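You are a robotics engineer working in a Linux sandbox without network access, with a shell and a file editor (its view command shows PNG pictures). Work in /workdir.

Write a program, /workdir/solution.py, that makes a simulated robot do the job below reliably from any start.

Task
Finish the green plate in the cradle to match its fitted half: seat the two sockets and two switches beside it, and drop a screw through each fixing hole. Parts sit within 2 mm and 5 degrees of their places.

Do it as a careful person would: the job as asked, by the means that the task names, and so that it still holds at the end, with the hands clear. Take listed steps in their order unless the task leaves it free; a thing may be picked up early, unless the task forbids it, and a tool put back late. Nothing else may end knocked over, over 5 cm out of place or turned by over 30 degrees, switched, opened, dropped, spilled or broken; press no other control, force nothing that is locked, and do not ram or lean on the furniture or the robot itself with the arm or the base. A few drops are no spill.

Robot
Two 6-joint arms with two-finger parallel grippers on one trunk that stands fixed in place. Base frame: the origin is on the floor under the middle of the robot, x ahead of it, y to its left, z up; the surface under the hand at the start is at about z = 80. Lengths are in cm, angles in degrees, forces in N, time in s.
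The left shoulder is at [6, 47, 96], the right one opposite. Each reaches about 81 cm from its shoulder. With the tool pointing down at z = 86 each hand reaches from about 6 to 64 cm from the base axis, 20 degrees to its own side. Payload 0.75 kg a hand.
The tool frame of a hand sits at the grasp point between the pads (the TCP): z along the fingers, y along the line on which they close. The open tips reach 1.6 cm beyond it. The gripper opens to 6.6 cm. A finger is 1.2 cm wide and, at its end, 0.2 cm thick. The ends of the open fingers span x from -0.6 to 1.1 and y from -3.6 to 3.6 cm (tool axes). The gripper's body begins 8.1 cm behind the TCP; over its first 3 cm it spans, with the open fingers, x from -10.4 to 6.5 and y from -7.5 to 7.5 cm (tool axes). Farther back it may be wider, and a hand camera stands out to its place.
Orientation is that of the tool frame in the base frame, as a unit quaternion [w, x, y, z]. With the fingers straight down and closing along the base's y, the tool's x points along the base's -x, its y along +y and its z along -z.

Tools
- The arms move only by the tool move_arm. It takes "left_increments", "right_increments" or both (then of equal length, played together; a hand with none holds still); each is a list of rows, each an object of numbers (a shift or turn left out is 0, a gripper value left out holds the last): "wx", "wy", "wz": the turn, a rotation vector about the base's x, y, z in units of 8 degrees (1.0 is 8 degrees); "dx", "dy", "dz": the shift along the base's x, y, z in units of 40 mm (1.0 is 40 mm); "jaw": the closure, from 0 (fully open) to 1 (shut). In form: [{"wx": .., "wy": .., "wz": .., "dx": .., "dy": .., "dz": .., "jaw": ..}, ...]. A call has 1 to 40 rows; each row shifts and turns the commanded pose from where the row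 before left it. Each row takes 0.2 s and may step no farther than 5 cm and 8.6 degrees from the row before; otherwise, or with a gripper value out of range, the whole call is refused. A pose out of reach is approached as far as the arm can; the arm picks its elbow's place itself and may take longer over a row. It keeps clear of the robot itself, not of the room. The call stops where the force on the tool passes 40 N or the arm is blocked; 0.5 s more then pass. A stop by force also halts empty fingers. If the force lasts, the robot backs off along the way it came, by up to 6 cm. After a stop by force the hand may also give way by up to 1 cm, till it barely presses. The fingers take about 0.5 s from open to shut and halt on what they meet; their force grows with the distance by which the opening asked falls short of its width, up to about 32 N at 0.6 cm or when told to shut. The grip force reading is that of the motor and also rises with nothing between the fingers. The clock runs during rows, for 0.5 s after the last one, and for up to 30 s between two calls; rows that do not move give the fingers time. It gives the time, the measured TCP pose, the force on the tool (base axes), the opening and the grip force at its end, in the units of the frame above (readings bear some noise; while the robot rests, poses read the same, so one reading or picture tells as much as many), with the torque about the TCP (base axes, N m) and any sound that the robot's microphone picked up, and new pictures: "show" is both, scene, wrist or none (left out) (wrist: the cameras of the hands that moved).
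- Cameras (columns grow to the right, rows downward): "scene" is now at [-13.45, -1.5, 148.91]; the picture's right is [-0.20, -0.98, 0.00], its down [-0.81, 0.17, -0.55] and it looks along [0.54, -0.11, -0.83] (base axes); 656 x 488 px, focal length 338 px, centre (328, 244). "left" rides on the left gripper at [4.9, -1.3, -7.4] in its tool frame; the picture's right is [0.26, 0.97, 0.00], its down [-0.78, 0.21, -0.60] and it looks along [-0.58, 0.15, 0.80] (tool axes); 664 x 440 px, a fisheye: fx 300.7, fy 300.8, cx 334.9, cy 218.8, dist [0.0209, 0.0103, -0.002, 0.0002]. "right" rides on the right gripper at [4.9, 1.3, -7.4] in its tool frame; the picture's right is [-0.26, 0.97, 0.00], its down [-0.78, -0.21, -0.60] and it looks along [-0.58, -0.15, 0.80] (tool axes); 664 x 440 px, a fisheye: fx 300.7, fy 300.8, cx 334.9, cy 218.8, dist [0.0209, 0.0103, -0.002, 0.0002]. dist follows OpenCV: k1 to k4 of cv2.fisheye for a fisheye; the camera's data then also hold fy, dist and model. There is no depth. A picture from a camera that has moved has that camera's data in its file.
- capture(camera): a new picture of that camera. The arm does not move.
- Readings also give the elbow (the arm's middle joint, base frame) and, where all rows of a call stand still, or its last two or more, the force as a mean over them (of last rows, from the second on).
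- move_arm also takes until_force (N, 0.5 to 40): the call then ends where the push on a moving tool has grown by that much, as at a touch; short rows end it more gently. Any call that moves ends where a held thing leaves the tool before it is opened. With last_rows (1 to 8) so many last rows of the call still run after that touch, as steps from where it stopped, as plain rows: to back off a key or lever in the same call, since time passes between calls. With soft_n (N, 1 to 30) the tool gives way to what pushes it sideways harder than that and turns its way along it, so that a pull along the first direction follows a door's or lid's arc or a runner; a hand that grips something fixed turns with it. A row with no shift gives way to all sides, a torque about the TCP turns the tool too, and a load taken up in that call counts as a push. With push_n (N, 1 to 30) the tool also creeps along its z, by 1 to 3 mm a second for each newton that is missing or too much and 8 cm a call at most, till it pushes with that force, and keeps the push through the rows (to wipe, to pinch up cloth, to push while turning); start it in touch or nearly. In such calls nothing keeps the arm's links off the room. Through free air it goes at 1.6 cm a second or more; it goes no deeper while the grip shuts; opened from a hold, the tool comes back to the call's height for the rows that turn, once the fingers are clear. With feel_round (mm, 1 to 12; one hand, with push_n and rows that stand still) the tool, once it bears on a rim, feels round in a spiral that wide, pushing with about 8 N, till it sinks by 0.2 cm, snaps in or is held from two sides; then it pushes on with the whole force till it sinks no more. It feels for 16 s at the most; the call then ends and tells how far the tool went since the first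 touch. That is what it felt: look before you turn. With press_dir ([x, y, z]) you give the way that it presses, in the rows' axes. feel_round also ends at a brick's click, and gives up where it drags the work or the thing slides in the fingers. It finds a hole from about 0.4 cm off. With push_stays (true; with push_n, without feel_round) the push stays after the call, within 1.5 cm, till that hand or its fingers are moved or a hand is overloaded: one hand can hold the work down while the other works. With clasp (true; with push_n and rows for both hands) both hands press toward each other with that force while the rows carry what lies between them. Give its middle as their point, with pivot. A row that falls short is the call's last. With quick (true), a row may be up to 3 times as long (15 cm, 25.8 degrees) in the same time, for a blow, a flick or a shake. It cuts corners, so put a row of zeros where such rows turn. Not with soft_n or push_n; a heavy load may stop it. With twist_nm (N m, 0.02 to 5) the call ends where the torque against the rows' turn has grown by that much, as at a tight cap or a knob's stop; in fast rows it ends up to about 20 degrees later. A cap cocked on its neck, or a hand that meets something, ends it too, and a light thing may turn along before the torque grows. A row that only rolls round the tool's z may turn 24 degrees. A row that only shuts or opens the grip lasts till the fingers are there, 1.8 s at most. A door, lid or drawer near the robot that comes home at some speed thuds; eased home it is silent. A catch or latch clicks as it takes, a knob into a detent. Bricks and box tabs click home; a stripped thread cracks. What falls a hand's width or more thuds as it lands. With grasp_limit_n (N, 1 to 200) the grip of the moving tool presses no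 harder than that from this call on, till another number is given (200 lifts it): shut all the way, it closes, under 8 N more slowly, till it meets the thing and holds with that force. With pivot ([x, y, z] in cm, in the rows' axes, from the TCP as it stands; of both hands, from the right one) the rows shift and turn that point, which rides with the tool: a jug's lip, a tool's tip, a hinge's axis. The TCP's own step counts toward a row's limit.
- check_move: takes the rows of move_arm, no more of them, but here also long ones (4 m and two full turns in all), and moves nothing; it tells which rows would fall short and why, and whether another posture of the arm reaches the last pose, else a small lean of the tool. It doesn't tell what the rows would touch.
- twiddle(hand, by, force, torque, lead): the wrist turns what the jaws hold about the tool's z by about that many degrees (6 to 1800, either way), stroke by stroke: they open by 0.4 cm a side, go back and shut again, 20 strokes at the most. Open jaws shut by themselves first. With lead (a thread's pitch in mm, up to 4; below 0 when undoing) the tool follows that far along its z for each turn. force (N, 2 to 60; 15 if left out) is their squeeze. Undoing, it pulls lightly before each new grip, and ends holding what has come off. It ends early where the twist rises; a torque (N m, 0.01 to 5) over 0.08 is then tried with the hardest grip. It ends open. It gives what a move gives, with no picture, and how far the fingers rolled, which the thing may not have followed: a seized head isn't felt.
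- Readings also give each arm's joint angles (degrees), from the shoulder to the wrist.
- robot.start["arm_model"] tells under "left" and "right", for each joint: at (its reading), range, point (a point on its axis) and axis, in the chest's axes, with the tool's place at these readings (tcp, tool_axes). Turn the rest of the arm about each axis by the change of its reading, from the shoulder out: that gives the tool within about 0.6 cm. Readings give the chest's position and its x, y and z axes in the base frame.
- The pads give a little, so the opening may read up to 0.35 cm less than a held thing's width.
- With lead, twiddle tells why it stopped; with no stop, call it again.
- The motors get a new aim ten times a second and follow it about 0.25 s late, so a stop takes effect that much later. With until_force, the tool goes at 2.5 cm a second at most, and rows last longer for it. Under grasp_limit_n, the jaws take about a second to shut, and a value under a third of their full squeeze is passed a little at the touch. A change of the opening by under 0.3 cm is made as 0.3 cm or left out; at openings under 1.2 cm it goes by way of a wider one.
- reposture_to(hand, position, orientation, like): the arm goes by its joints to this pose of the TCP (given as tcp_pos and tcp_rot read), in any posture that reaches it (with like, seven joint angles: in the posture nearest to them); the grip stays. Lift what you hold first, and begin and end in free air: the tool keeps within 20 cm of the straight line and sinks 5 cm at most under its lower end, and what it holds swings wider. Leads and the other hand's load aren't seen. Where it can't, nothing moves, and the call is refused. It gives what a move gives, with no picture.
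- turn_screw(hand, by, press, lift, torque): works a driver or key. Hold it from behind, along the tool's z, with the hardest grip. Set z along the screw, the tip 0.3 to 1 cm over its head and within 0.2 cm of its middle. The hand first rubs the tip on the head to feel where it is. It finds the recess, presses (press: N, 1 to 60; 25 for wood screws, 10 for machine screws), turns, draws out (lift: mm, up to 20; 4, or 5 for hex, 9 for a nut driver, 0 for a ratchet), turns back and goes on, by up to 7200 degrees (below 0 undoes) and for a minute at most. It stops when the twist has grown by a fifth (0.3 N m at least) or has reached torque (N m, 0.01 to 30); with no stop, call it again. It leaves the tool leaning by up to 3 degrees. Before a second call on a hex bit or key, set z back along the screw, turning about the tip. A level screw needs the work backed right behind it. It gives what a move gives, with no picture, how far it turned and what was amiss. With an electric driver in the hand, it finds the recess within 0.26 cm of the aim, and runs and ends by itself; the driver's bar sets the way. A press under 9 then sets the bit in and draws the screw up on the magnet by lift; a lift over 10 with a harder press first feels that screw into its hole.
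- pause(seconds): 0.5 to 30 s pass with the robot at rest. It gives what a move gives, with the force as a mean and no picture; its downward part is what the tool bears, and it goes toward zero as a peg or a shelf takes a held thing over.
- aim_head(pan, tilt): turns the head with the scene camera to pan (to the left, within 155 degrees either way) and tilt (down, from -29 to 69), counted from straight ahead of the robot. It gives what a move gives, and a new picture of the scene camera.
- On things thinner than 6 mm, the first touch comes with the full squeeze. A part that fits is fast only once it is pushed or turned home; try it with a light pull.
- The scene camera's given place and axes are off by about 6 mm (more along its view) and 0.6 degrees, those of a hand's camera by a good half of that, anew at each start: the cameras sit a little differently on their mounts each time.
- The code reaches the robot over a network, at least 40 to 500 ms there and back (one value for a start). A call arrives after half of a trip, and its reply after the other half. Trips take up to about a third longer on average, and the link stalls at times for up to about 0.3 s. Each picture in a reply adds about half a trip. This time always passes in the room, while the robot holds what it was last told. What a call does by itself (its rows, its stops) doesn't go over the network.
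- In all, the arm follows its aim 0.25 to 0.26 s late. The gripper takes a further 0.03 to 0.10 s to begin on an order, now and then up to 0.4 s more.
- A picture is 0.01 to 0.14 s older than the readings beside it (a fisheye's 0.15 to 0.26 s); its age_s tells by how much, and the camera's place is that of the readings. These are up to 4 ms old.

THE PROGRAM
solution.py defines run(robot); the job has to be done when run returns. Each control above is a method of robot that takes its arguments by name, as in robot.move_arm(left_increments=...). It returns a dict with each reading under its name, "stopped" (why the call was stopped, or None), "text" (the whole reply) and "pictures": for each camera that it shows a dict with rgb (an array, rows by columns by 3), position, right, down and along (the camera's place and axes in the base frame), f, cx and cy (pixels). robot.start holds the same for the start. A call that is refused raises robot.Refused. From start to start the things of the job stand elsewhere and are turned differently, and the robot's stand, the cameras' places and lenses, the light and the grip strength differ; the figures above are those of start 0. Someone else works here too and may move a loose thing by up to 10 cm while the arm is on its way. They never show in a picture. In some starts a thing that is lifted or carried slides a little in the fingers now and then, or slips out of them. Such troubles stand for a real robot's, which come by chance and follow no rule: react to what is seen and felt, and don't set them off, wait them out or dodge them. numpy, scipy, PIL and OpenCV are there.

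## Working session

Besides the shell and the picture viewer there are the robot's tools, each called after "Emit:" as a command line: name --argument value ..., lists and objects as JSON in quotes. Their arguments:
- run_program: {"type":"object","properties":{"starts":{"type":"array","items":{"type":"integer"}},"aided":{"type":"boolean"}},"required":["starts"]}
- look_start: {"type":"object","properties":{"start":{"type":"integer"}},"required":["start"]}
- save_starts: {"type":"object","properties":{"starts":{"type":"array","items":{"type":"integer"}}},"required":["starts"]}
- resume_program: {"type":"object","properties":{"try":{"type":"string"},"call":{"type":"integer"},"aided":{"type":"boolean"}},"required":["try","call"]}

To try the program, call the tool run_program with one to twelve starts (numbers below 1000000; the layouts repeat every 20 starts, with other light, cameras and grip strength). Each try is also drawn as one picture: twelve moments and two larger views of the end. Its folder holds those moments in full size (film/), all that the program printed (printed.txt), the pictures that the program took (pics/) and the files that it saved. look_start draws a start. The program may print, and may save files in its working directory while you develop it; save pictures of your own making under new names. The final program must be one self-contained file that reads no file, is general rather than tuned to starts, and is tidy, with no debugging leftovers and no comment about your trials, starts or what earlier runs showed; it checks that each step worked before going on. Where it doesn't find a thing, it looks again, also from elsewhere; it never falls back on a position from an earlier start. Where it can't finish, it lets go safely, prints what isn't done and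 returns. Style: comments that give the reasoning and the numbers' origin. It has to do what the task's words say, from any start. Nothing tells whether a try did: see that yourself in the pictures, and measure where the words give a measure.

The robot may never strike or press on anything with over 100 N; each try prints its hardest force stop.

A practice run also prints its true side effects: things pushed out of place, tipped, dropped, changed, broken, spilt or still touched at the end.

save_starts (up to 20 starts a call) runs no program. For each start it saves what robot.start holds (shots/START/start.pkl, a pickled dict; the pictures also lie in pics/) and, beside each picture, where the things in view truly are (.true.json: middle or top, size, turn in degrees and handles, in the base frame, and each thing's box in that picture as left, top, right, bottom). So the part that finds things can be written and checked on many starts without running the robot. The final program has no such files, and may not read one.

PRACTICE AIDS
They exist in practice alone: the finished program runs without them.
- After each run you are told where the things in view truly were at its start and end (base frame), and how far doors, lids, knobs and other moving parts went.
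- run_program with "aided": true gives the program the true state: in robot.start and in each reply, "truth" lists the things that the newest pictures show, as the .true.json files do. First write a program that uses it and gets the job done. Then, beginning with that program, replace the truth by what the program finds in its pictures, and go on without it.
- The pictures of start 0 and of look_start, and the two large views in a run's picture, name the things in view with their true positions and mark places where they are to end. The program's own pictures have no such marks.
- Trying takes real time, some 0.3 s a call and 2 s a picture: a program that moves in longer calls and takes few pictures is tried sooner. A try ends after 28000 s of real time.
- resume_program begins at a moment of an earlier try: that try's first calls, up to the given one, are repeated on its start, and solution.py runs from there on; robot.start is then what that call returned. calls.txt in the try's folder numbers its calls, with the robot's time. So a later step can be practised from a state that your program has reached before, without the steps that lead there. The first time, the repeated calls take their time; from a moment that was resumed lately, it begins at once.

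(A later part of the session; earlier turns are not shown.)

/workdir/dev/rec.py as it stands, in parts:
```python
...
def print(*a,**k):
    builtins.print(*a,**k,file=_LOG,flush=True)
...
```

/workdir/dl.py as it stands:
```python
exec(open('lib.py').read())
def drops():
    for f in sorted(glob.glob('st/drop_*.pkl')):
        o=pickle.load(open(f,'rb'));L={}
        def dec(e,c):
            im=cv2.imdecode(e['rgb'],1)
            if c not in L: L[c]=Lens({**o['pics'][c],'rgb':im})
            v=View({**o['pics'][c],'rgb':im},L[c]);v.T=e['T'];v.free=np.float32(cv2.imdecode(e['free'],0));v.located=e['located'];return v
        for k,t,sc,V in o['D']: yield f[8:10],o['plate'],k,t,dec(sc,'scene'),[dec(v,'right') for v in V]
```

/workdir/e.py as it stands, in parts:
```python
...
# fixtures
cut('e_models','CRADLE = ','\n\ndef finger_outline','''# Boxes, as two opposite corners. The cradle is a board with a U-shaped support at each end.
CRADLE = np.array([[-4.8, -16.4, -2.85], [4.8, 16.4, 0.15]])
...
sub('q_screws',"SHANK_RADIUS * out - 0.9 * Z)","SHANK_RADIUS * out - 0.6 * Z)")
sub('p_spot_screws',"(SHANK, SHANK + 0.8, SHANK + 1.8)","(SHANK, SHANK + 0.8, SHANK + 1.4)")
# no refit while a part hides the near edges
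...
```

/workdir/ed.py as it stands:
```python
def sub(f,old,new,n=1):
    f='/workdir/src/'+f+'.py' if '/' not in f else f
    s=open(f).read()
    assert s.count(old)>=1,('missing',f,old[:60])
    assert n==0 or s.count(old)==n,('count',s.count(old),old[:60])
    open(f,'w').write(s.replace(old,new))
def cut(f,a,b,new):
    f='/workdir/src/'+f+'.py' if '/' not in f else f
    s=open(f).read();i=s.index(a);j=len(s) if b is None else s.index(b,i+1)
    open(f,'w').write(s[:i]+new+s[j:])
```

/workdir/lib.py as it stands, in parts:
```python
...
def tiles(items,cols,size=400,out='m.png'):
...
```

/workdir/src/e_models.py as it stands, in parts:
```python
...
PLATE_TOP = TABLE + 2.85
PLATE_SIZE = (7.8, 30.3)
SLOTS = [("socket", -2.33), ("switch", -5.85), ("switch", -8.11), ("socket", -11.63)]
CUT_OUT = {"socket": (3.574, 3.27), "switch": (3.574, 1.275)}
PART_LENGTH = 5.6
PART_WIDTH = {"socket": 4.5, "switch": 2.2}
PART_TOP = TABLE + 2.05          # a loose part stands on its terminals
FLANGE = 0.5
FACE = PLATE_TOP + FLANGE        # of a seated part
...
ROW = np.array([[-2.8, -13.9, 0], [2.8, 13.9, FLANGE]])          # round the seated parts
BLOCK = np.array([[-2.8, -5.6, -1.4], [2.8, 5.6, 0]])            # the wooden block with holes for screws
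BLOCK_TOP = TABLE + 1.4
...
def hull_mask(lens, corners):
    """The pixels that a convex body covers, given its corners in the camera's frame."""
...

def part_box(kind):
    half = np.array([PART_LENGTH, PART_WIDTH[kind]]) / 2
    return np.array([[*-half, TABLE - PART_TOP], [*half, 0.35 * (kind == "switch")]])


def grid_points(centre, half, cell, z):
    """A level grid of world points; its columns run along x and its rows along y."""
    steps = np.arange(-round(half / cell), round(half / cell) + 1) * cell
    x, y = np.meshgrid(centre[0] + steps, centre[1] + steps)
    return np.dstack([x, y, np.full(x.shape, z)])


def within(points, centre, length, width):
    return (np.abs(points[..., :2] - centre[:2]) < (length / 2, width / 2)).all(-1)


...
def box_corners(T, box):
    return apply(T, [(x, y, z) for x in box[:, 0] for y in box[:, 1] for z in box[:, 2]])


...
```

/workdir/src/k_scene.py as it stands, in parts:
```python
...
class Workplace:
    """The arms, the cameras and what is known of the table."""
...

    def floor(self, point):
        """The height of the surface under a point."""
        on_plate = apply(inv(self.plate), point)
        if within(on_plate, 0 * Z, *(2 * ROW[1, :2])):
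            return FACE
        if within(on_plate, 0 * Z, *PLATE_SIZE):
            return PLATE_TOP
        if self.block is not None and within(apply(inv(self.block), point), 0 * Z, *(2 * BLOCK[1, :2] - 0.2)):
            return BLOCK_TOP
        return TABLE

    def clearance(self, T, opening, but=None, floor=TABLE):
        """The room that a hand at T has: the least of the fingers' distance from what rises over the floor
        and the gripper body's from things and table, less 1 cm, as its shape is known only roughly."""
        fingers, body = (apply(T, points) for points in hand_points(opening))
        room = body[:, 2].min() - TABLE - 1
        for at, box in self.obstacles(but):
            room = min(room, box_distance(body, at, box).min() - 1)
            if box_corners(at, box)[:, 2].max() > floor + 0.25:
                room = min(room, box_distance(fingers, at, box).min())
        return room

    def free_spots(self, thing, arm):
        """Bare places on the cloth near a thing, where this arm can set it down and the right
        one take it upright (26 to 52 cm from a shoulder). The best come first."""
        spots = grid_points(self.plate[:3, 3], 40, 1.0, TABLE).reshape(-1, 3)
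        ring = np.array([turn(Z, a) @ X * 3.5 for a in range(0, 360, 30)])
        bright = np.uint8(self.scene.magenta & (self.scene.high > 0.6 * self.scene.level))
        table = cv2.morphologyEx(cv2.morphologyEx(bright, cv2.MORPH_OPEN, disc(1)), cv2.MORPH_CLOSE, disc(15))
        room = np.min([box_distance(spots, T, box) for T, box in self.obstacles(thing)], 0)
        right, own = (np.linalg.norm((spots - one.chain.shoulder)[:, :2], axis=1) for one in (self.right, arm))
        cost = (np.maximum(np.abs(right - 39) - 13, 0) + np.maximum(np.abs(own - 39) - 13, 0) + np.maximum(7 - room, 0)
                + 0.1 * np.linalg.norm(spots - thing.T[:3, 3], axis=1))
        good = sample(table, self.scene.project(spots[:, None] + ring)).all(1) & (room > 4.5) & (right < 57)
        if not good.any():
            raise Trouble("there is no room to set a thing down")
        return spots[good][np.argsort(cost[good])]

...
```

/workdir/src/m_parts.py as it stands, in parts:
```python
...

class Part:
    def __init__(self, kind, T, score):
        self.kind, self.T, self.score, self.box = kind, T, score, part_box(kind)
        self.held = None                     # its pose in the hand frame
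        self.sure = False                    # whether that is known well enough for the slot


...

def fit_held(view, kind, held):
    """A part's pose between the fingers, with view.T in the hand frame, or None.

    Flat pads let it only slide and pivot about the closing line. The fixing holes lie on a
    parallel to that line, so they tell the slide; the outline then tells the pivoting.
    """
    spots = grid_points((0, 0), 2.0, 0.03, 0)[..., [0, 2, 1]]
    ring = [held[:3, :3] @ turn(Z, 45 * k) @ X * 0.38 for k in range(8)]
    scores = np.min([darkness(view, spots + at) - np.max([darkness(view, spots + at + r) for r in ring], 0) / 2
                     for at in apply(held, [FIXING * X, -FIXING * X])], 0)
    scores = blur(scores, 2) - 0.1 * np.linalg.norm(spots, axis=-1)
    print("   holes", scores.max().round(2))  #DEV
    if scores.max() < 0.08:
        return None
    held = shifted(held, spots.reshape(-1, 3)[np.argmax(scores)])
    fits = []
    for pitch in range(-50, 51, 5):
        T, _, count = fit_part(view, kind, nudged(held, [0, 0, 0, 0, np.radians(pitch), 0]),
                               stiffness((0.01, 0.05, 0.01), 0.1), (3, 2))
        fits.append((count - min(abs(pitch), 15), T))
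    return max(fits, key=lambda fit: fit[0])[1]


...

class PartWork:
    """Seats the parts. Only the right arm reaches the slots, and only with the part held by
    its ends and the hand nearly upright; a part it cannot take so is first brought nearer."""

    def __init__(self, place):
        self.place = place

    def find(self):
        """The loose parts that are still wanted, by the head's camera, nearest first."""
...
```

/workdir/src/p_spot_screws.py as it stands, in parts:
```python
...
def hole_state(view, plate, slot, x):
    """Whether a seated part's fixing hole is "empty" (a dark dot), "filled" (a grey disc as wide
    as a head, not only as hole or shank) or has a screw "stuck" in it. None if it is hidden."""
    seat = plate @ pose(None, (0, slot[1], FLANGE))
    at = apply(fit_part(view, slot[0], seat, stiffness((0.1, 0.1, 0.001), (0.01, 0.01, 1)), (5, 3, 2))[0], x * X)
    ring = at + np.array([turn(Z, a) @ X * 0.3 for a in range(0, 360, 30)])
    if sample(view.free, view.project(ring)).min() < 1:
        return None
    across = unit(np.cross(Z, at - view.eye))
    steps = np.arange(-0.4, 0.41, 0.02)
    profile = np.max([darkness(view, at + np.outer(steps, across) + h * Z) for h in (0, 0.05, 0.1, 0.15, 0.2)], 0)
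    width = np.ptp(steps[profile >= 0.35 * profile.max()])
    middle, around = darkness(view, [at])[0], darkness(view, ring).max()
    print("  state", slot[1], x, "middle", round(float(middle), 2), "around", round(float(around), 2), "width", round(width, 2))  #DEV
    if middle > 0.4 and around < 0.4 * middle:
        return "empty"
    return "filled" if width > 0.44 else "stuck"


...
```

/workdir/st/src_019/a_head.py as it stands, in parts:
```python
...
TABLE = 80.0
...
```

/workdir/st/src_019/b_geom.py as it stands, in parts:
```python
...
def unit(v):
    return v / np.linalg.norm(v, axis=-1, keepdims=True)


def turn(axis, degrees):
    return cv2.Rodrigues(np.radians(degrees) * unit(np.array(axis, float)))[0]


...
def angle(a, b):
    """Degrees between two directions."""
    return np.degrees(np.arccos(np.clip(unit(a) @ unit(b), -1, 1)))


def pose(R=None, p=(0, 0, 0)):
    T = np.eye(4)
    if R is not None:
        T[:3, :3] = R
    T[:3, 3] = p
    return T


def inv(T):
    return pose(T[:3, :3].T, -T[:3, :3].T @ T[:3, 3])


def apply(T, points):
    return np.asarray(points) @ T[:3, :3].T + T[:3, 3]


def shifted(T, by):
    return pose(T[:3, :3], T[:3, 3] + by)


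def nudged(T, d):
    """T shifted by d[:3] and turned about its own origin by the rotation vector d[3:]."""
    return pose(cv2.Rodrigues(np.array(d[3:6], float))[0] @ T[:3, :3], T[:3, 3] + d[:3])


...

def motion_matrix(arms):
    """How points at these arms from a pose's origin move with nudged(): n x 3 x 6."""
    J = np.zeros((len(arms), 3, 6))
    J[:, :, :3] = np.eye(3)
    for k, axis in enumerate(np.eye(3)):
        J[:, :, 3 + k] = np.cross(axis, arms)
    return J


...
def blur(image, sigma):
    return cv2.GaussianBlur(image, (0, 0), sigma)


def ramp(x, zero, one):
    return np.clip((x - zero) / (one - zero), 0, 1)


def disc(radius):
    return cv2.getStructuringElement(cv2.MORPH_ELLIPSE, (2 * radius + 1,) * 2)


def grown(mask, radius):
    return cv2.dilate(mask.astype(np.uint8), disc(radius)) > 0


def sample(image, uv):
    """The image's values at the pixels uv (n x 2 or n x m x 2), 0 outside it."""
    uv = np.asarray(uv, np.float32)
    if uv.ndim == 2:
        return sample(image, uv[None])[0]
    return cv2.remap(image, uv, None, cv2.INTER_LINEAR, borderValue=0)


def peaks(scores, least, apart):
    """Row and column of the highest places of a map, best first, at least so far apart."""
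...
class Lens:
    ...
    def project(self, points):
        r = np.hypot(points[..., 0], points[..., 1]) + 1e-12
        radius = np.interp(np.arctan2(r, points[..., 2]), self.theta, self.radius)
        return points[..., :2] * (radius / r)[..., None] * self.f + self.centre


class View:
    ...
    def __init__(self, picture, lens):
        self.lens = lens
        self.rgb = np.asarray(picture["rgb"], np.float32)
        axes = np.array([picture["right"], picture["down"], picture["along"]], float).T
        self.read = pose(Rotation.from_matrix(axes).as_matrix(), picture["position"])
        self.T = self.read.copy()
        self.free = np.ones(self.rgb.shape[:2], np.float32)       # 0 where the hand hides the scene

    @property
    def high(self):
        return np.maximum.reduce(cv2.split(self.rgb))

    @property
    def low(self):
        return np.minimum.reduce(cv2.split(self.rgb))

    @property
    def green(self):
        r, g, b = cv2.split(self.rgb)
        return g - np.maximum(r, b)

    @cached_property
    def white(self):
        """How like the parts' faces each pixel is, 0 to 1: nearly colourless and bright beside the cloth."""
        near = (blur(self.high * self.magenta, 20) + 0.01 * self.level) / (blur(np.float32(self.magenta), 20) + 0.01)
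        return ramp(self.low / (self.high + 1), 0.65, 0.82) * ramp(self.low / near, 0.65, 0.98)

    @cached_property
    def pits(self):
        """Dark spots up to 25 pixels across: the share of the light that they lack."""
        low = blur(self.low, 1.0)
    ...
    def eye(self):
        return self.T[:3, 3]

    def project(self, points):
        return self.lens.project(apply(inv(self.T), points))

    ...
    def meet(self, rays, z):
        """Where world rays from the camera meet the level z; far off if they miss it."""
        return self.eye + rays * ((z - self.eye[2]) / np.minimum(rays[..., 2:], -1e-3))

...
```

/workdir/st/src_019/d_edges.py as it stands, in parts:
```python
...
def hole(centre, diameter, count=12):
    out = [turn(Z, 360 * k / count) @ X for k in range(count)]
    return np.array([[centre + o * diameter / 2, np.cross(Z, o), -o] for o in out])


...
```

View /workdir/m.png

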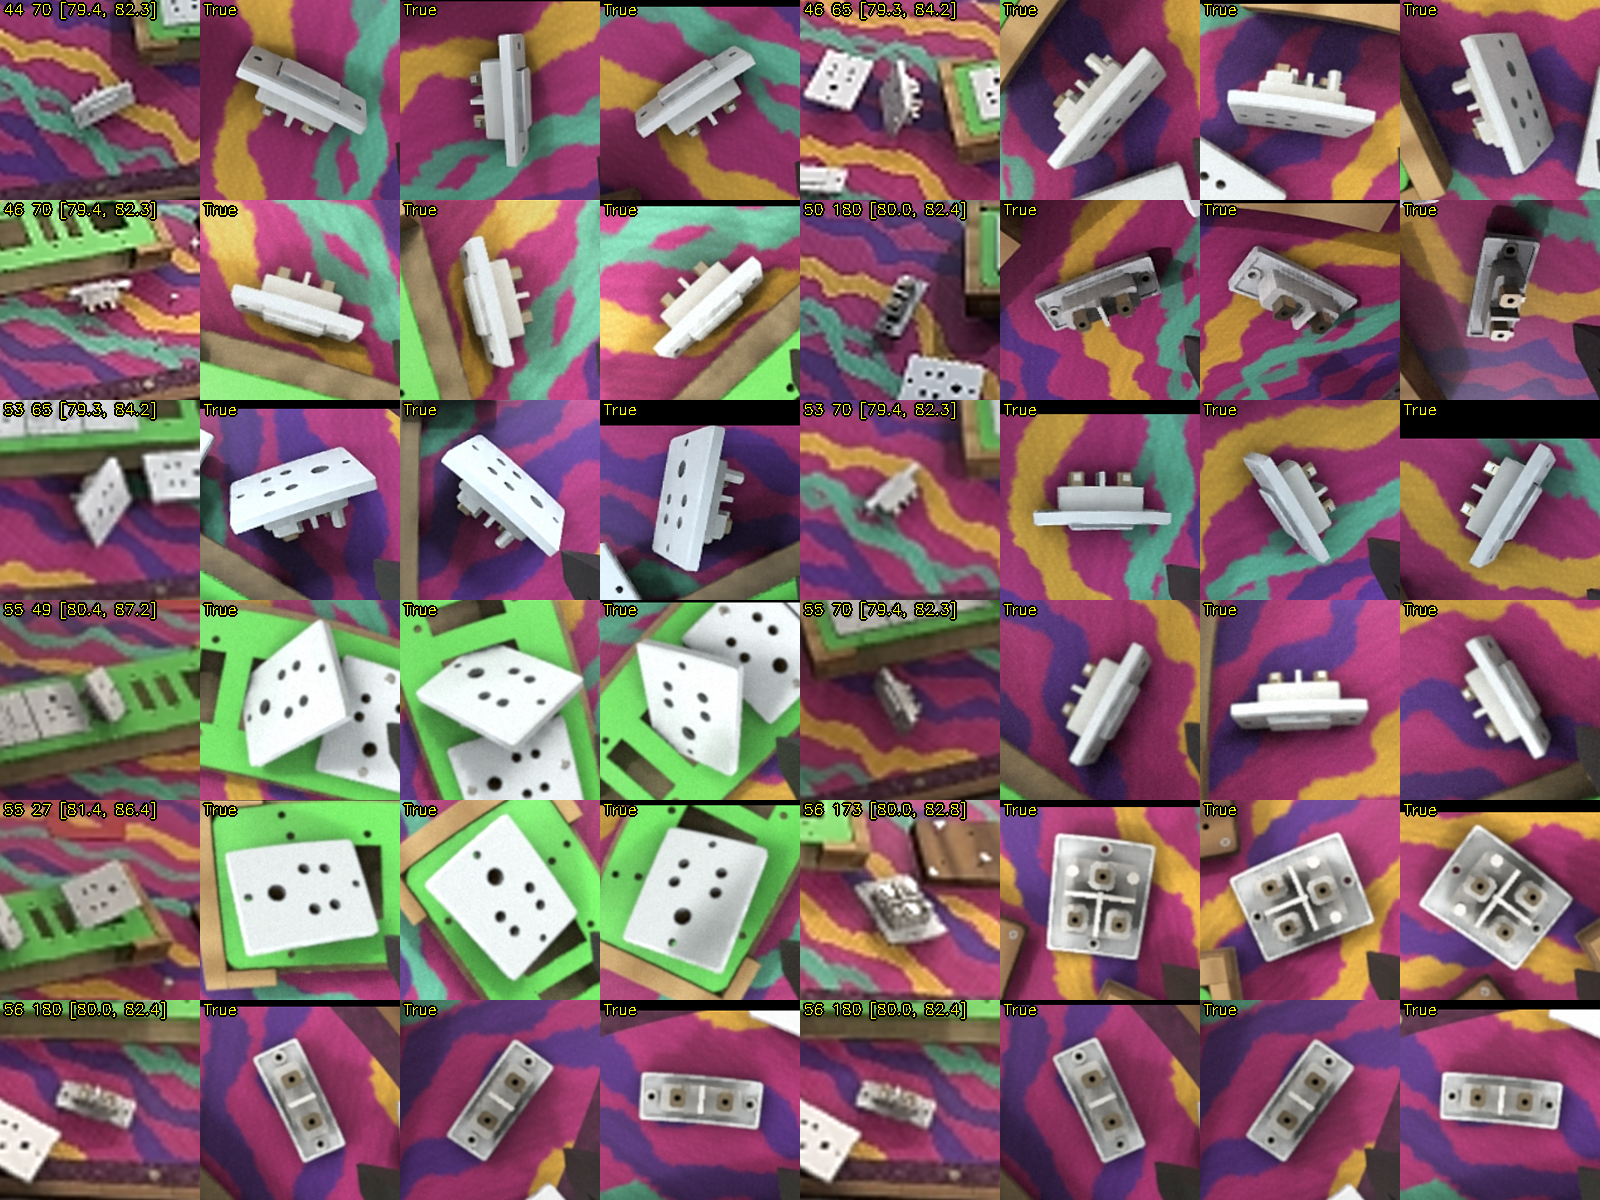

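```bash
cd /workdir && cat > src/l_spot_parts.py <<'E'


# ---------------------------------------------------------------- seeing sockets and switches

E
python3 - <<'E'
exec(open('/workdir/ed.py').read())
s=open('/workdir/src/m_parts.py').read()
i=s.index('class Part:');j=s.index('class PartWork')
open('/workdir/src/l_spot_parts.py','a').write(s[i:j].rstrip()+'\n')
open('/workdir/src/m_parts.py','w').write(s[:i]+s[j:])
sub('b_geom','''    @cached_property
    def pits(self):''','''    @property
    def pale(self):
        """The same for a part in any light and from any side: only colourless, and not black like the arms."""
        return ramp(self.low / (self.high + 1), 0.6, 0.78) * ramp(self.high / self.level, 0.25, 0.4)

    @cached_property
    def pits(self):''')
sub('e_models','def part_box(kind):','''def part_pieces(kind):
    """The boxes of a part's flange, and of its body from the terminals to the rocker."""
    flange, body = np.array([PART_LENGTH, PART_WIDTH[kind]]) / 2, np.array(CUT_OUT[kind]) / 2 - 0.1
    return np.array([[[*-flange, -FLANGE], [*flange, 0]], [[*-body, TABLE - PART_TOP], [*body, 0.35 * (kind == "switch")]]])


def part_box(kind):''')
cut('e_models','def part_box(kind):','def grid_points','')
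sub('l_spot_parts','''        self.kind, self.T, self.score, self.box = kind, T, score, part_box(kind)
''','''        self.kind, self.T, self.score = kind, T, score
        self.corners = np.concatenate([box_corners(np.eye(4), box) for box in part_pieces(kind)])
        self.box = np.array([self.corners.min(0), self.corners.max(0)])
''')
sub('l_spot_parts','def fit_held(','''def loose_pale(view, place):
    """Each pixel's vote, 1 to -1, on whether it shows a loose part; 0 where it cannot tell."""
    known = view.free
    for kind, y in [(kind, -y) for kind, y in SLOTS] + [slot for slot in SLOTS if slot not in place.empty]:
        seated = inv(view.T) @ place.plate @ pose(None, (0, y, FLANGE))
        known = known * ~grown(hull_mask(view.lens, box_corners(seated, part_pieces(kind)[0])), 3)
    return np.float32((2 * view.pale - 1) * known)


def spot_patches(view, place, centre, reach):
    """The middles of the colourless patches on cloth or plate that may be a part, however it lies."""
    points = grid_points(centre, reach, 0.2, TABLE + 1.2)
    uv = view.project(points)
    pale = np.uint8(blur(sample(loose_pale(view, place), uv), 1.5) > 0.1)
    count, labels, stats, _ = cv2.connectedComponentsWithStats(cv2.morphologyEx(pale, cv2.MORPH_OPEN, disc(2)))
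    ground, seen = sample(view.free * (view.magenta | (view.green > 0.22 * view.high)), uv), sample(view.free, uv)
    patches = []
    for k in range(1, count):
        ring = grown(labels == k, 9) & ~grown(labels == k, 4)
        if 2.5 < stats[k, cv2.CC_STAT_AREA] * 0.2 ** 2 < 80 and ground[ring].sum() > 0.25 * seen[ring].sum():
            patches.append(points[labels == k].mean(0))
    return patches


def fit_tumbled(views, place, centre):
    """The part at a patch, in whatever pose its silhouettes fit these pictures best.
    Its score is the mean vote inside them less that just outside, halved: 1 at best."""
    cell, frames = 0.1, []
    for view in views:
        sight = unit(centre - view.eye)
        right = unit(np.cross(sight, X))
        frame = pose(np.column_stack([right, np.cross(sight, right), sight]), centre)
        votes = sample(loose_pale(view, place), view.project(apply(frame, grid_points((0, 0), 7, cell, 0))))
        frames.append((inv(frame), np.linalg.norm(centre - view.eye), votes))
    levels = {place.floor(centre + aside) for aside in (0 * X, 3 * X, -3 * X, 3 * Y, -3 * Y)}

    def silhouettes(corners):
        for into, distance, votes in frames:
            local = apply(into, corners)
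            uv = local[:, :2] * distance / (distance + local[:, 2:]) / cell + len(votes) // 2
            mask = np.zeros(votes.shape, np.uint8)
            for piece in np.int32(16 * uv).reshape(2, 8, 2):
                cv2.fillConvexPoly(mask, cv2.convexHull(piece), 1, cv2.LINE_8, 4)
            yield votes, mask

    def tried(part, T, floor=None):
        """The part at T, or resting on a floor, with the sum of the votes for it."""
        gap = apply(T, part.corners)[:, 2].min() - (floor or TABLE)
        T = shifted(T, -gap * Z) if floor or gap < 0 or levels == {TABLE} else T
        return sum(votes[mask > 0].sum() for votes, mask in silhouettes(apply(T, drawn(part)))), T

    def drawn(part):
        """The terminals are brass, and drawing adds half a cell all round."""
        return np.clip(part.corners, part.box[0] + (0.05, 0.05, 0.5), part.box[1] - 0.05)
    fits = []
    for kind in {slot[0] for slot in place.empty}:
        part, starts = Part(kind, None, 0), []
        for R, floor in itertools.product(Rotation.random(400, random_state=0).as_matrix(), levels):
            middle = R @ (0, 0, -0.5)
            height = floor + middle[2] - (part.corners @ R[2]).min()
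            starts.append(tried(part, pose(R, views[0].meet(centre - views[0].eye, height) - middle), floor))
        fits_of_kind = sorted(starts, key=lambda fit: -fit[0])
        for step, kept in ((0.6, 16), (0.3, 10), (0.15, 5), (0.07, 2), (0.03, 1)):
            climbed = []
            for fit in fits_of_kind[:kept]:
                for _ in range(8):
                    before = fit[0]
                    for move in np.vstack([np.eye(6), -np.eye(6)]) * step * (1, 1, 1, 0.5, 0.5, 0.5):
                        fit = max(fit, tried(part, nudged(fit[1], move)), key=lambda fit: fit[0])
                    if fit[0] == before:
                        break
                climbed.append(fit)
            fits_of_kind = sorted(climbed, key=lambda fit: -fit[0])
        total, part.T = fits_of_kind[0]
        fits.append((total, part))
    part = max(fits, key=lambda fit: fit[0])[1]
    shapes = list(silhouettes(apply(part.T, drawn(part))))
    inside = np.concatenate([votes[mask > 0] for votes, mask in shapes])
    outside = np.concatenate([votes[grown(mask, 4) & ~grown(mask, 1)] for votes, mask in shapes])
    part.score = (inside.sum() / (np.abs(inside).sum() + 50) - outside.sum() / (np.abs(outside).sum() + 1)) / 2
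    return part


def fit_held(''')
E
cat > t.py <<'E'
exec(open('dl.py').read())
it=[]
for n,P,k,t,sc,V in drops():
    W=Workplace.__new__(Workplace);W.plate=P;W.block=P@pose(None,(-3,-26.5,-1.45));W.empty=list(SLOTS)
    ps=spot_patches(sc,W,apply(P,12*Y),35)
    ds=sorted(round(float(np.linalg.norm((p-t['at'])[:2])),1) for p in ps)
    if not V: print(n,'no views');continue
    pc=sorted(spot_patches(V[0],W,t['at'],10),key=lambda p:np.linalg.norm(p-t['at']))
    if not pc: print(n,'no patch');continue
    t0=time.time();part=fit_tumbled(V,W,pc[0])
    print(n,k,t['tilt'],'scene',len(ps),ds[:1],'|',len(V),part.kind,round(angle(part.T[:3,2],Z)),(apply(part.T,part.box.mean(0))-t['at']).round(2),round(part.score,2),round(time.time()-t0,1))
    if t['tilt']>5:
        for v in V[:2]: it.append((v.rgb,v.project(t['at']),90,n,v.project(apply(part.T,part.corners[:8])),v.project(apply(part.T,part.corners[8:]))))
tiles(it,8,200)
E
python3 t.py
```

```text
43 socket 0 scene 10 [3.7] | 3 socket 18 [0.02 0.14 0.64] 0.93 0.3
43 socket 0 scene 15 [0.8] | 3 socket 10 [-0.02 -0.    0.36] 0.96 0.3
44 socket 0 scene 18 [0.5] | 3 socket 7 [-0.09 -0.02  0.3 ] 0.92 0.3
44 switch 70 scene 17 [1.0] | 3 switch 72 [-0.04 -0.06  0.09] 0.88 0.3
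44 socket 0 scene 21 [0.4] | 3 socket 4 [-0.05  0.04  0.15] 0.96 0.3
44 switch 0 scene 21 [0.3] | 3 switch 17 [ 0.02 -0.12  0.41] 0.98 0.3
46 socket 65 scene 17 [4.3] | 3 socket 64 [ 0.05 -0.03  0.03] 0.91 0.3
46 switch 70 scene 17 [1.8] | 3 switch 72 [0.07 0.01 0.07] 0.89 0.3
46 socket 0 scene 19 [0.7] | 3 socket 6 [0.01 0.02 0.24] 0.97 0.3
48 socket 0 scene 18 [0.7] | 3 socket 1 [ 0.03 -0.04  0.06] 0.97 0.3
50 socket 0 scene 24 [0.6] | 3 socket 4 [0.01 0.08 0.18] 0.96 0.3
50 switch 180 scene 23 [0.5] | 3 switch 171 [-0.03 -0.07  0.08] 0.85 0.3
53 socket 0 scene 20 [0.8] | 3 socket 35 [0.18 0.06 2.16] 0.79 0.5
53 socket 65 scene 22 [1.0] | 3 socket 64 [-0.03 -0.02  0.03] 0.86 0.3
53 switch 70 scene 21 [1.3] | 3 switch 68 [-0.03  0.02  0.12] 0.81 0.3
55 socket 49 scene 18 [3.1] | 3 socket 49 [-0.06  0.04  0.39] 0.94 0.5
55 switch 70 scene 18 [0.3] | 3 switch 69 [0.05 0.01 0.07] 0.89 0.3
55 socket 27 scene 16 [7.8] | 3 socket 18 [-0.1  -0.06 -0.1 ] 0.94 0.5
56 socket 173 scene 18 [0.6] | 3 socket 169 [ 0.07 -0.11  0.27] 0.98 0.3
56 socket 0 scene 20 [0.7] | 3 socket 12 [-0.1   0.01  0.44] 0.95 0.3
56 switch 180 scene 21 [0.4] | 3 switch 169 [0.09 0.11 0.23] 0.98 0.3
56 switch 180 scene 21 [0.4] | 3 switch 163 [0.15 0.2  0.45] 0.98 0.3
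```

```bash
cd /workdir && python3 - <<'E'
exec(open('/workdir/ed.py').read())
sub('l_spot_parts','''        """The terminals are brass, and drawing adds half a cell all round."""
        return np.clip(part.corners, part.box[0] + (0.05, 0.05, 0.5), part.box[1] - 0.05)''','''        """Without the terminals, which are brass."""
        return np.maximum(part.corners, part.box[0] + 0.5 * Z)''')
E
python3 t.py | awk -F'|' '{split($1,a," ");print a[1],a[3],$2}' | paste - - ; cat > t2.py <<'E'
exec(open('dl.py').read())
it=[]
for i,(n,P,k,t,sc,V) in enumerate(drops()):
    if i not in (0,6,17): continue
    W=Workplace.__new__(Workplace);W.plate=P;W.block=P@pose(None,(-3,-26.5,-1.45));W.empty=list(SLOTS)
    c=apply(P,12*Y);ps=spot_patches(sc,W,c,35)
    g=grid_points(c,35,.2,81.2);uv=sc.project(g)
    it.append((sample(sc.rgb,uv),(175,175),175,n,[(p-c)[:2]/.2+175 for p in ps]))
    it.append((sample(loose_pale(sc,W),uv)*127+127,(175,175),175,n))
tiles(it[::2]+it[1::2],3,400)
E
python3 t2.py
```

```text
43 0  3 socket 3 [-0.08  0.05  0.12] 0.94 0.3	43 0  3 socket 10 [-0.02 -0.02  0.33] 0.94 0.3
44 0  3 socket 14 [-0.15  0.05  0.48] 0.9 0.3	44 70  3 switch 72 [-0.03 -0.04  0.06] 0.87 0.3
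44 0  3 socket 0 [-0.03  0.03  0.04] 0.94 0.3	44 0  3 switch 16 [ 0.01 -0.08  0.45] 0.96 0.3
46 65  3 socket 65 [ 0.04 -0.06  0.04] 0.9 0.3	46 70  3 switch 74 [0.05 0.03 0.08] 0.87 0.3
46 0  3 socket 1 [ 0.04 -0.03  0.06] 0.96 0.3	48 0  3 socket 1 [ 0.01 -0.01  0.05] 0.95 0.3
50 0  3 socket 0 [0.03 0.06 0.04] 0.94 0.3	50 180  3 switch 179 [0.05 0.07 0.04] 0.84 0.3
53 0  3 socket 28 [0.36 0.11 1.42] 0.79 0.5	53 65  3 socket 66 [-0.15  0.18  0.6 ] 0.82 0.3
53 70  3 switch 69 [-0.02  0.01  0.08] 0.8 0.3	55 49  3 socket 53 [-0.04  0.09  0.41] 0.94 0.5
55 70  3 switch 71 [ 0.04 -0.01  0.06] 0.88 0.3	55 27  3 socket 153 [-0.65  0.31  1.34] 0.98 0.5
56 173  3 socket 175 [-0.19 -0.15 -0.09] 0.98 0.3	56 0  3 socket 3 [0.01 0.07 0.16] 0.95 0.3
56 180  3 switch 176 [0.01 0.04 0.06] 0.98 0.3	56 180  3 switch 174 [0.04 0.01 0.05] 0.98 0.3
```

View /workdir/m.png

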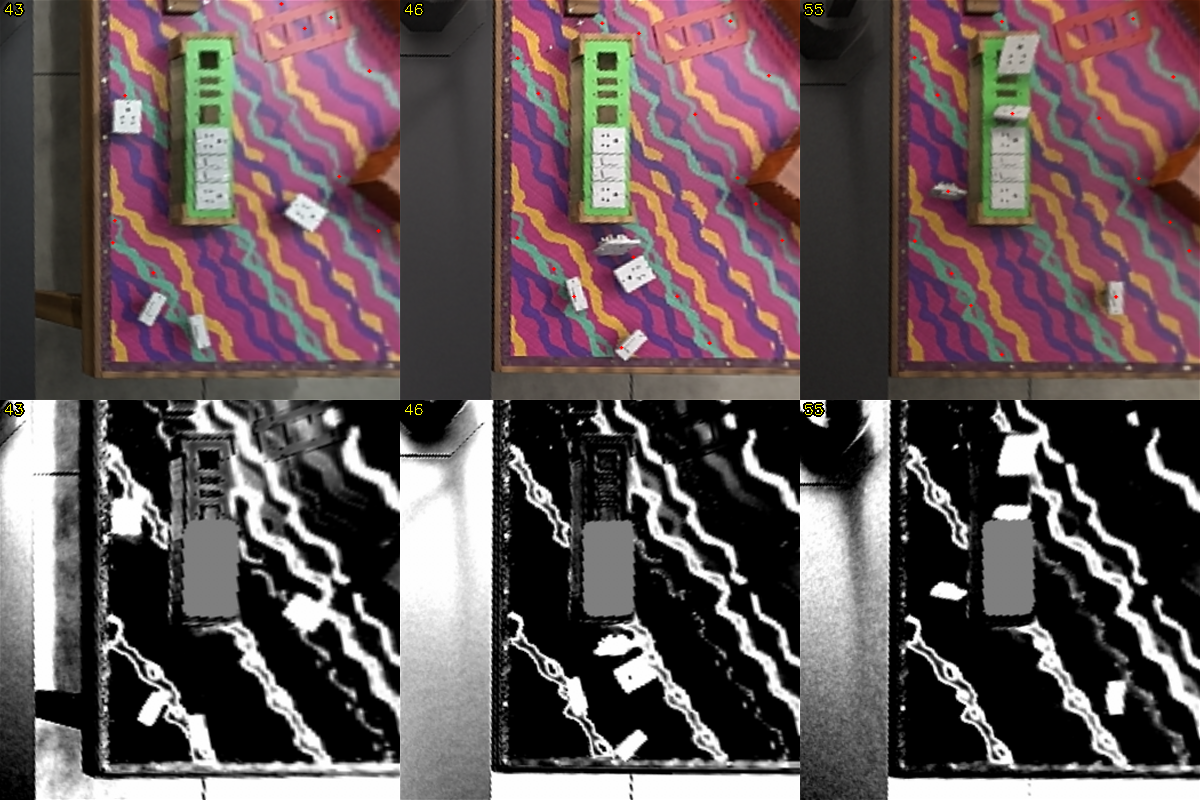

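```bash
cd /workdir && python3 - <<'E'
exec(open('/workdir/ed.py').read())
cut('b_geom','''        """The same for a part in any light''','''    @cached_property
    def pits''','''        """The same for a part in any light and from any side: colourless, but not black like
        the arms, nor greenish like the teal stripes under glare."""
        greener = (self.rgb[..., 1] - self.rgb[..., 0]) / (self.high + 1)
        return ramp(self.low / (self.high + 1), 0.62, 0.8) * ramp(self.high / self.level, 0.25, 0.4) * ramp(greener, 0.16, 0.08)

''')
cut('l_spot_parts','''    points = grid_points(centre, reach, 0.2, TABLE + 1.2)''','\n\ndef fit_tumbled','''    points = grid_points(centre, reach, 0.2, TABLE + 1.2)
    votes = blur(sample(loose_pale(view, place), view.project(points)), 4)
    ground = view.free * (view.magenta | (view.green > 0.22 * view.high))
    rings = [(points[at], view.project(points[at] + circle(4.5, 36))) for at in peaks(votes, 0.15, 18)]
    return [patch for patch, ring in rings if sample(ground, ring).sum() > 0.25 * sample(view.free, ring).sum()]
''')
sub('b_geom','def motion_matrix(','''def circle(radius, count=12):
    return np.array([turn(Z, 360 * k / count) @ X * radius for k in range(count)])


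def motion_matrix(''')
sub('d_edges','''    out = [turn(Z, 360 * k / count) @ X for k in range(count)]
    return np.array([[centre + o * diameter / 2, np.cross(Z, o), -o] for o in out])''','''    return np.array([[centre + out * diameter / 2, np.cross(Z, out), -out] for out in circle(1, count)])''')
sub('k_scene',"        ring = np.array([turn(Z, a) @ X * 3.5 for a in range(0, 360, 30)])\n","")
sub('k_scene',"spots[:, None] + ring","spots[:, None] + circle(3.5)")
sub('l_spot_parts',"ring = [held[:3, :3] @ turn(Z, 45 * k) @ X * 0.38 for k in range(8)]","ring = circle(0.38, 8) @ held[:3, :3].T")
sub('p_spot_screws',"ring = at + np.array([turn(Z, a) @ X * 0.3 for a in range(0, 360, 30)])","ring = at + circle(0.3)")
sub('l_spot_parts',"Rotation.random(400,","Rotation.random(1500,")
sub('l_spot_parts',"((0.6, 16), (0.3, 10), (0.15, 5), (0.07, 2), (0.03, 1))","((0.6, 40), (0.3, 24), (0.15, 12), (0.07, 6), (0.03, 2))")
E
python3 t.py | awk -F'|' '{split($1,a," ");print a[1],a[3],a[5],a[6],$2}' | paste - - 
```

```text
43 0 33 [0.4]  3 socket 6 [-0.06  0.06  0.21] 0.95 1.0	43 0 31 [0.5]  3 socket 4 [0.04 0.09 0.16] 0.95 0.9
44 0 21 [0.8]  3 socket 0 [-0.02 -0.01  0.04] 0.93 1.1	44 70 21 [0.7]  3 switch 74 [-0.02 -0.05  0.08] 0.88 0.8
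44 0 21 [1.1]  3 socket 0 [-0.07  0.01  0.04] 0.95 0.9	44 0 25 [0.2]  3 switch 6 [0.02 0.08 0.06] 0.98 0.7
46 65 24 [0.8]  3 socket 66 [ 0.03 -0.05  0.06] 0.9 0.9	46 70 25 [0.5]  3 switch 74 [0.02 0.01 0.1 ] 0.9 0.9
46 0 24 [1.6]  3 socket 179 [ 0.03 -0.02  1.56] 0.97 1.4	48 0 31 [1.0]  3 socket 0 [ 0.04 -0.02  0.04] 0.96 0.9
50 0 23 [0.8]  3 socket 157 [-0.25 -0.15  1.31] 0.89 0.9	50 180 24 [0.7]  3 switch 178 [0.03 0.06 0.05] 0.84 0.9
53 0 21 [0.4]  3 socket 153 [ 0.36 -0.56  2.6 ] 0.83 1.6	53 65 20 [0.6]  3 socket 65 [ 0.02 -0.04  0.04] 0.87 0.8
53 70 20 [0.6]  3 switch 71 [-0.03  0.05  0.03] 0.82 1.0	55 49 27 [2.8]  3 socket 54 [ 0.02  0.06 -0.17] 0.93 2.1
55 70 26 [0.3]  3 switch 72 [ 0.05 -0.01  0.07] 0.88 0.9	55 27 28 [3.0]  3 socket 151 [-0.69  0.33  1.1 ] 0.97 1.6
56 173 23 [0.9]  3 socket 175 [-0.04 -0.08 -0.11] 0.98 1.1	56 0 21 [0.6]  3 socket 5 [-0.03  0.02  0.24] 0.95 1.1
56 180 19 [0.5]  3 switch 180 [0.   0.05 0.01] 0.97 0.8	56 180 20 [0.7]  3 switch 179 [0.02 0.06 0.03] 0.97 0.8
```

```bash
cd /workdir && python3 - <<'E'
exec(open('/workdir/ed.py').read())
cut('l_spot_parts','''    points = grid_points(centre, reach, 0.2, TABLE + 1.2)''','\n\ndef fit_tumbled','''    points, votes = grid_points(centre, reach, 0.2, TABLE + 1.2), loose_pale(view, place)
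    ground = view.free * (view.magenta | (view.green > 0.22 * view.high))
    patches = []
    for at in peaks(blur(sample(votes, view.project(points)), 4), 0.15, 18):
        ring = view.project(points[at] + circle(5.5, 36))
        seen = sample(view.free, ring).sum()
        if sample(ground, ring).sum() > 0.25 * seen > sample(votes.clip(0), ring).sum():
            patches.append(points[at])
    return patches
''')
cut('k_scene','    def floor(self, point):','    def clearance','''    def floor(self, points):
        """The height of the surface under each point."""
        on_plate = apply(inv(self.plate), points)
        on_block = self.block is not None and within(apply(inv(self.block), points), 0 * Z, *(2 * BLOCK[1, :2] - 0.2))
        return np.select([within(on_plate, 0 * Z, *(2 * ROW[1, :2])), within(on_plate, 0 * Z, *PLATE_SIZE), on_block],
                         [FACE, PLATE_TOP, BLOCK_TOP], TABLE)[()]

''')
sub('l_spot_parts',"levels = {place.floor(centre + aside) for aside in (0 * X, 3 * X, -3 * X, 3 * Y, -3 * Y)}","levels = set(place.floor(centre + circle(3)))")
cut('l_spot_parts','    def tried(part','        return sum(votes','''    def tried(part, T):
        """The part at T, let down till it rests on something, with the sum of the votes for it."""
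        corners = apply(T, part.corners)
        gap = (corners[:, 2] - place.floor(corners)).min()
        T = shifted(T, -min(max(gap, 0), corners[:, 2].min() - TABLE) * Z)
''')
sub('l_spot_parts',"height) - middle), floor))","height) - middle)))")
E
python3 t.py | awk -F'|' '{split($1,a," ");print a[1],a[3],a[5],a[6],$2}' | paste - - 
```

```text
43 0 30 [0.4]  3 socket 6 [-0.06  0.06  0.21] 0.95 1.1	43 0 29 [0.5]  3 socket 4 [0.04 0.09 0.16] 0.95 1.0
44 0 20 [0.8]  3 socket 0 [-0.02 -0.01  0.04] 0.93 1.0	44 70 22 [0.7]  3 switch 74 [-0.02 -0.05  0.08] 0.88 1.1
44 0 18 [1.1]  3 socket 0 [-0.07  0.01  0.04] 0.95 1.2	44 0 19 [0.2]  3 switch 6 [0.02 0.08 0.06] 0.98 1.0
46 65 20 [0.8]  3 socket 164 [3.7  5.26 0.04] 0.87 1.1	46 70 19 [0.5]  3 switch 74 [0.02 0.01 0.1 ] 0.9 1.0
46 0 22 [1.6]  3 socket 179 [ 0.06 -0.03  1.59] 0.97 1.7	48 0 27 [1.0]  3 socket 0 [ 0.04 -0.02  0.04] 0.96 1.1
50 0 22 [0.8]  3 socket 157 [-0.25 -0.15  1.31] 0.89 1.0	50 180 23 [0.7]  3 switch 178 [0.03 0.06 0.05] 0.84 1.2
53 0 19 [0.4]  3 socket 22 [ 0.08 -0.2   0.75] 0.79 2.1	53 65 17 [0.6]  3 socket 132 [ 1.39 -6.23  1.55] 0.82 1.8
53 70 17 [0.6]  3 switch 71 [-0.03  0.05  0.03] 0.82 1.3	55 49 23 [2.8]  3 socket 54 [ 0.02  0.06 -0.17] 0.93 1.8
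55 70 24 [0.3]  3 switch 72 [ 0.05 -0.01  0.07] 0.88 1.2	55 27 22 [3.0]  3 socket 151 [-0.7   0.31  1.11] 0.97 2.0
56 173 20 [0.9]  3 socket 175 [-0.04 -0.08 -0.11] 0.98 1.2	56 0 20 [0.6]  3 socket 5 [-0.03  0.02  0.24] 0.95 1.3
56 180 19 [0.5]  3 switch 180 [0.   0.05 0.01] 0.97 1.2	56 180 18 [0.7]  3 switch 179 [0.02 0.06 0.03] 0.97 1.2
```

```bash
cd /workdir && sed -i 's/tiles(it\[::2\]+it\[1::2\],3,400)/tiles(it[:4],4,330)/' t2.py && python3 t2.py
```

```text
(no output)
```

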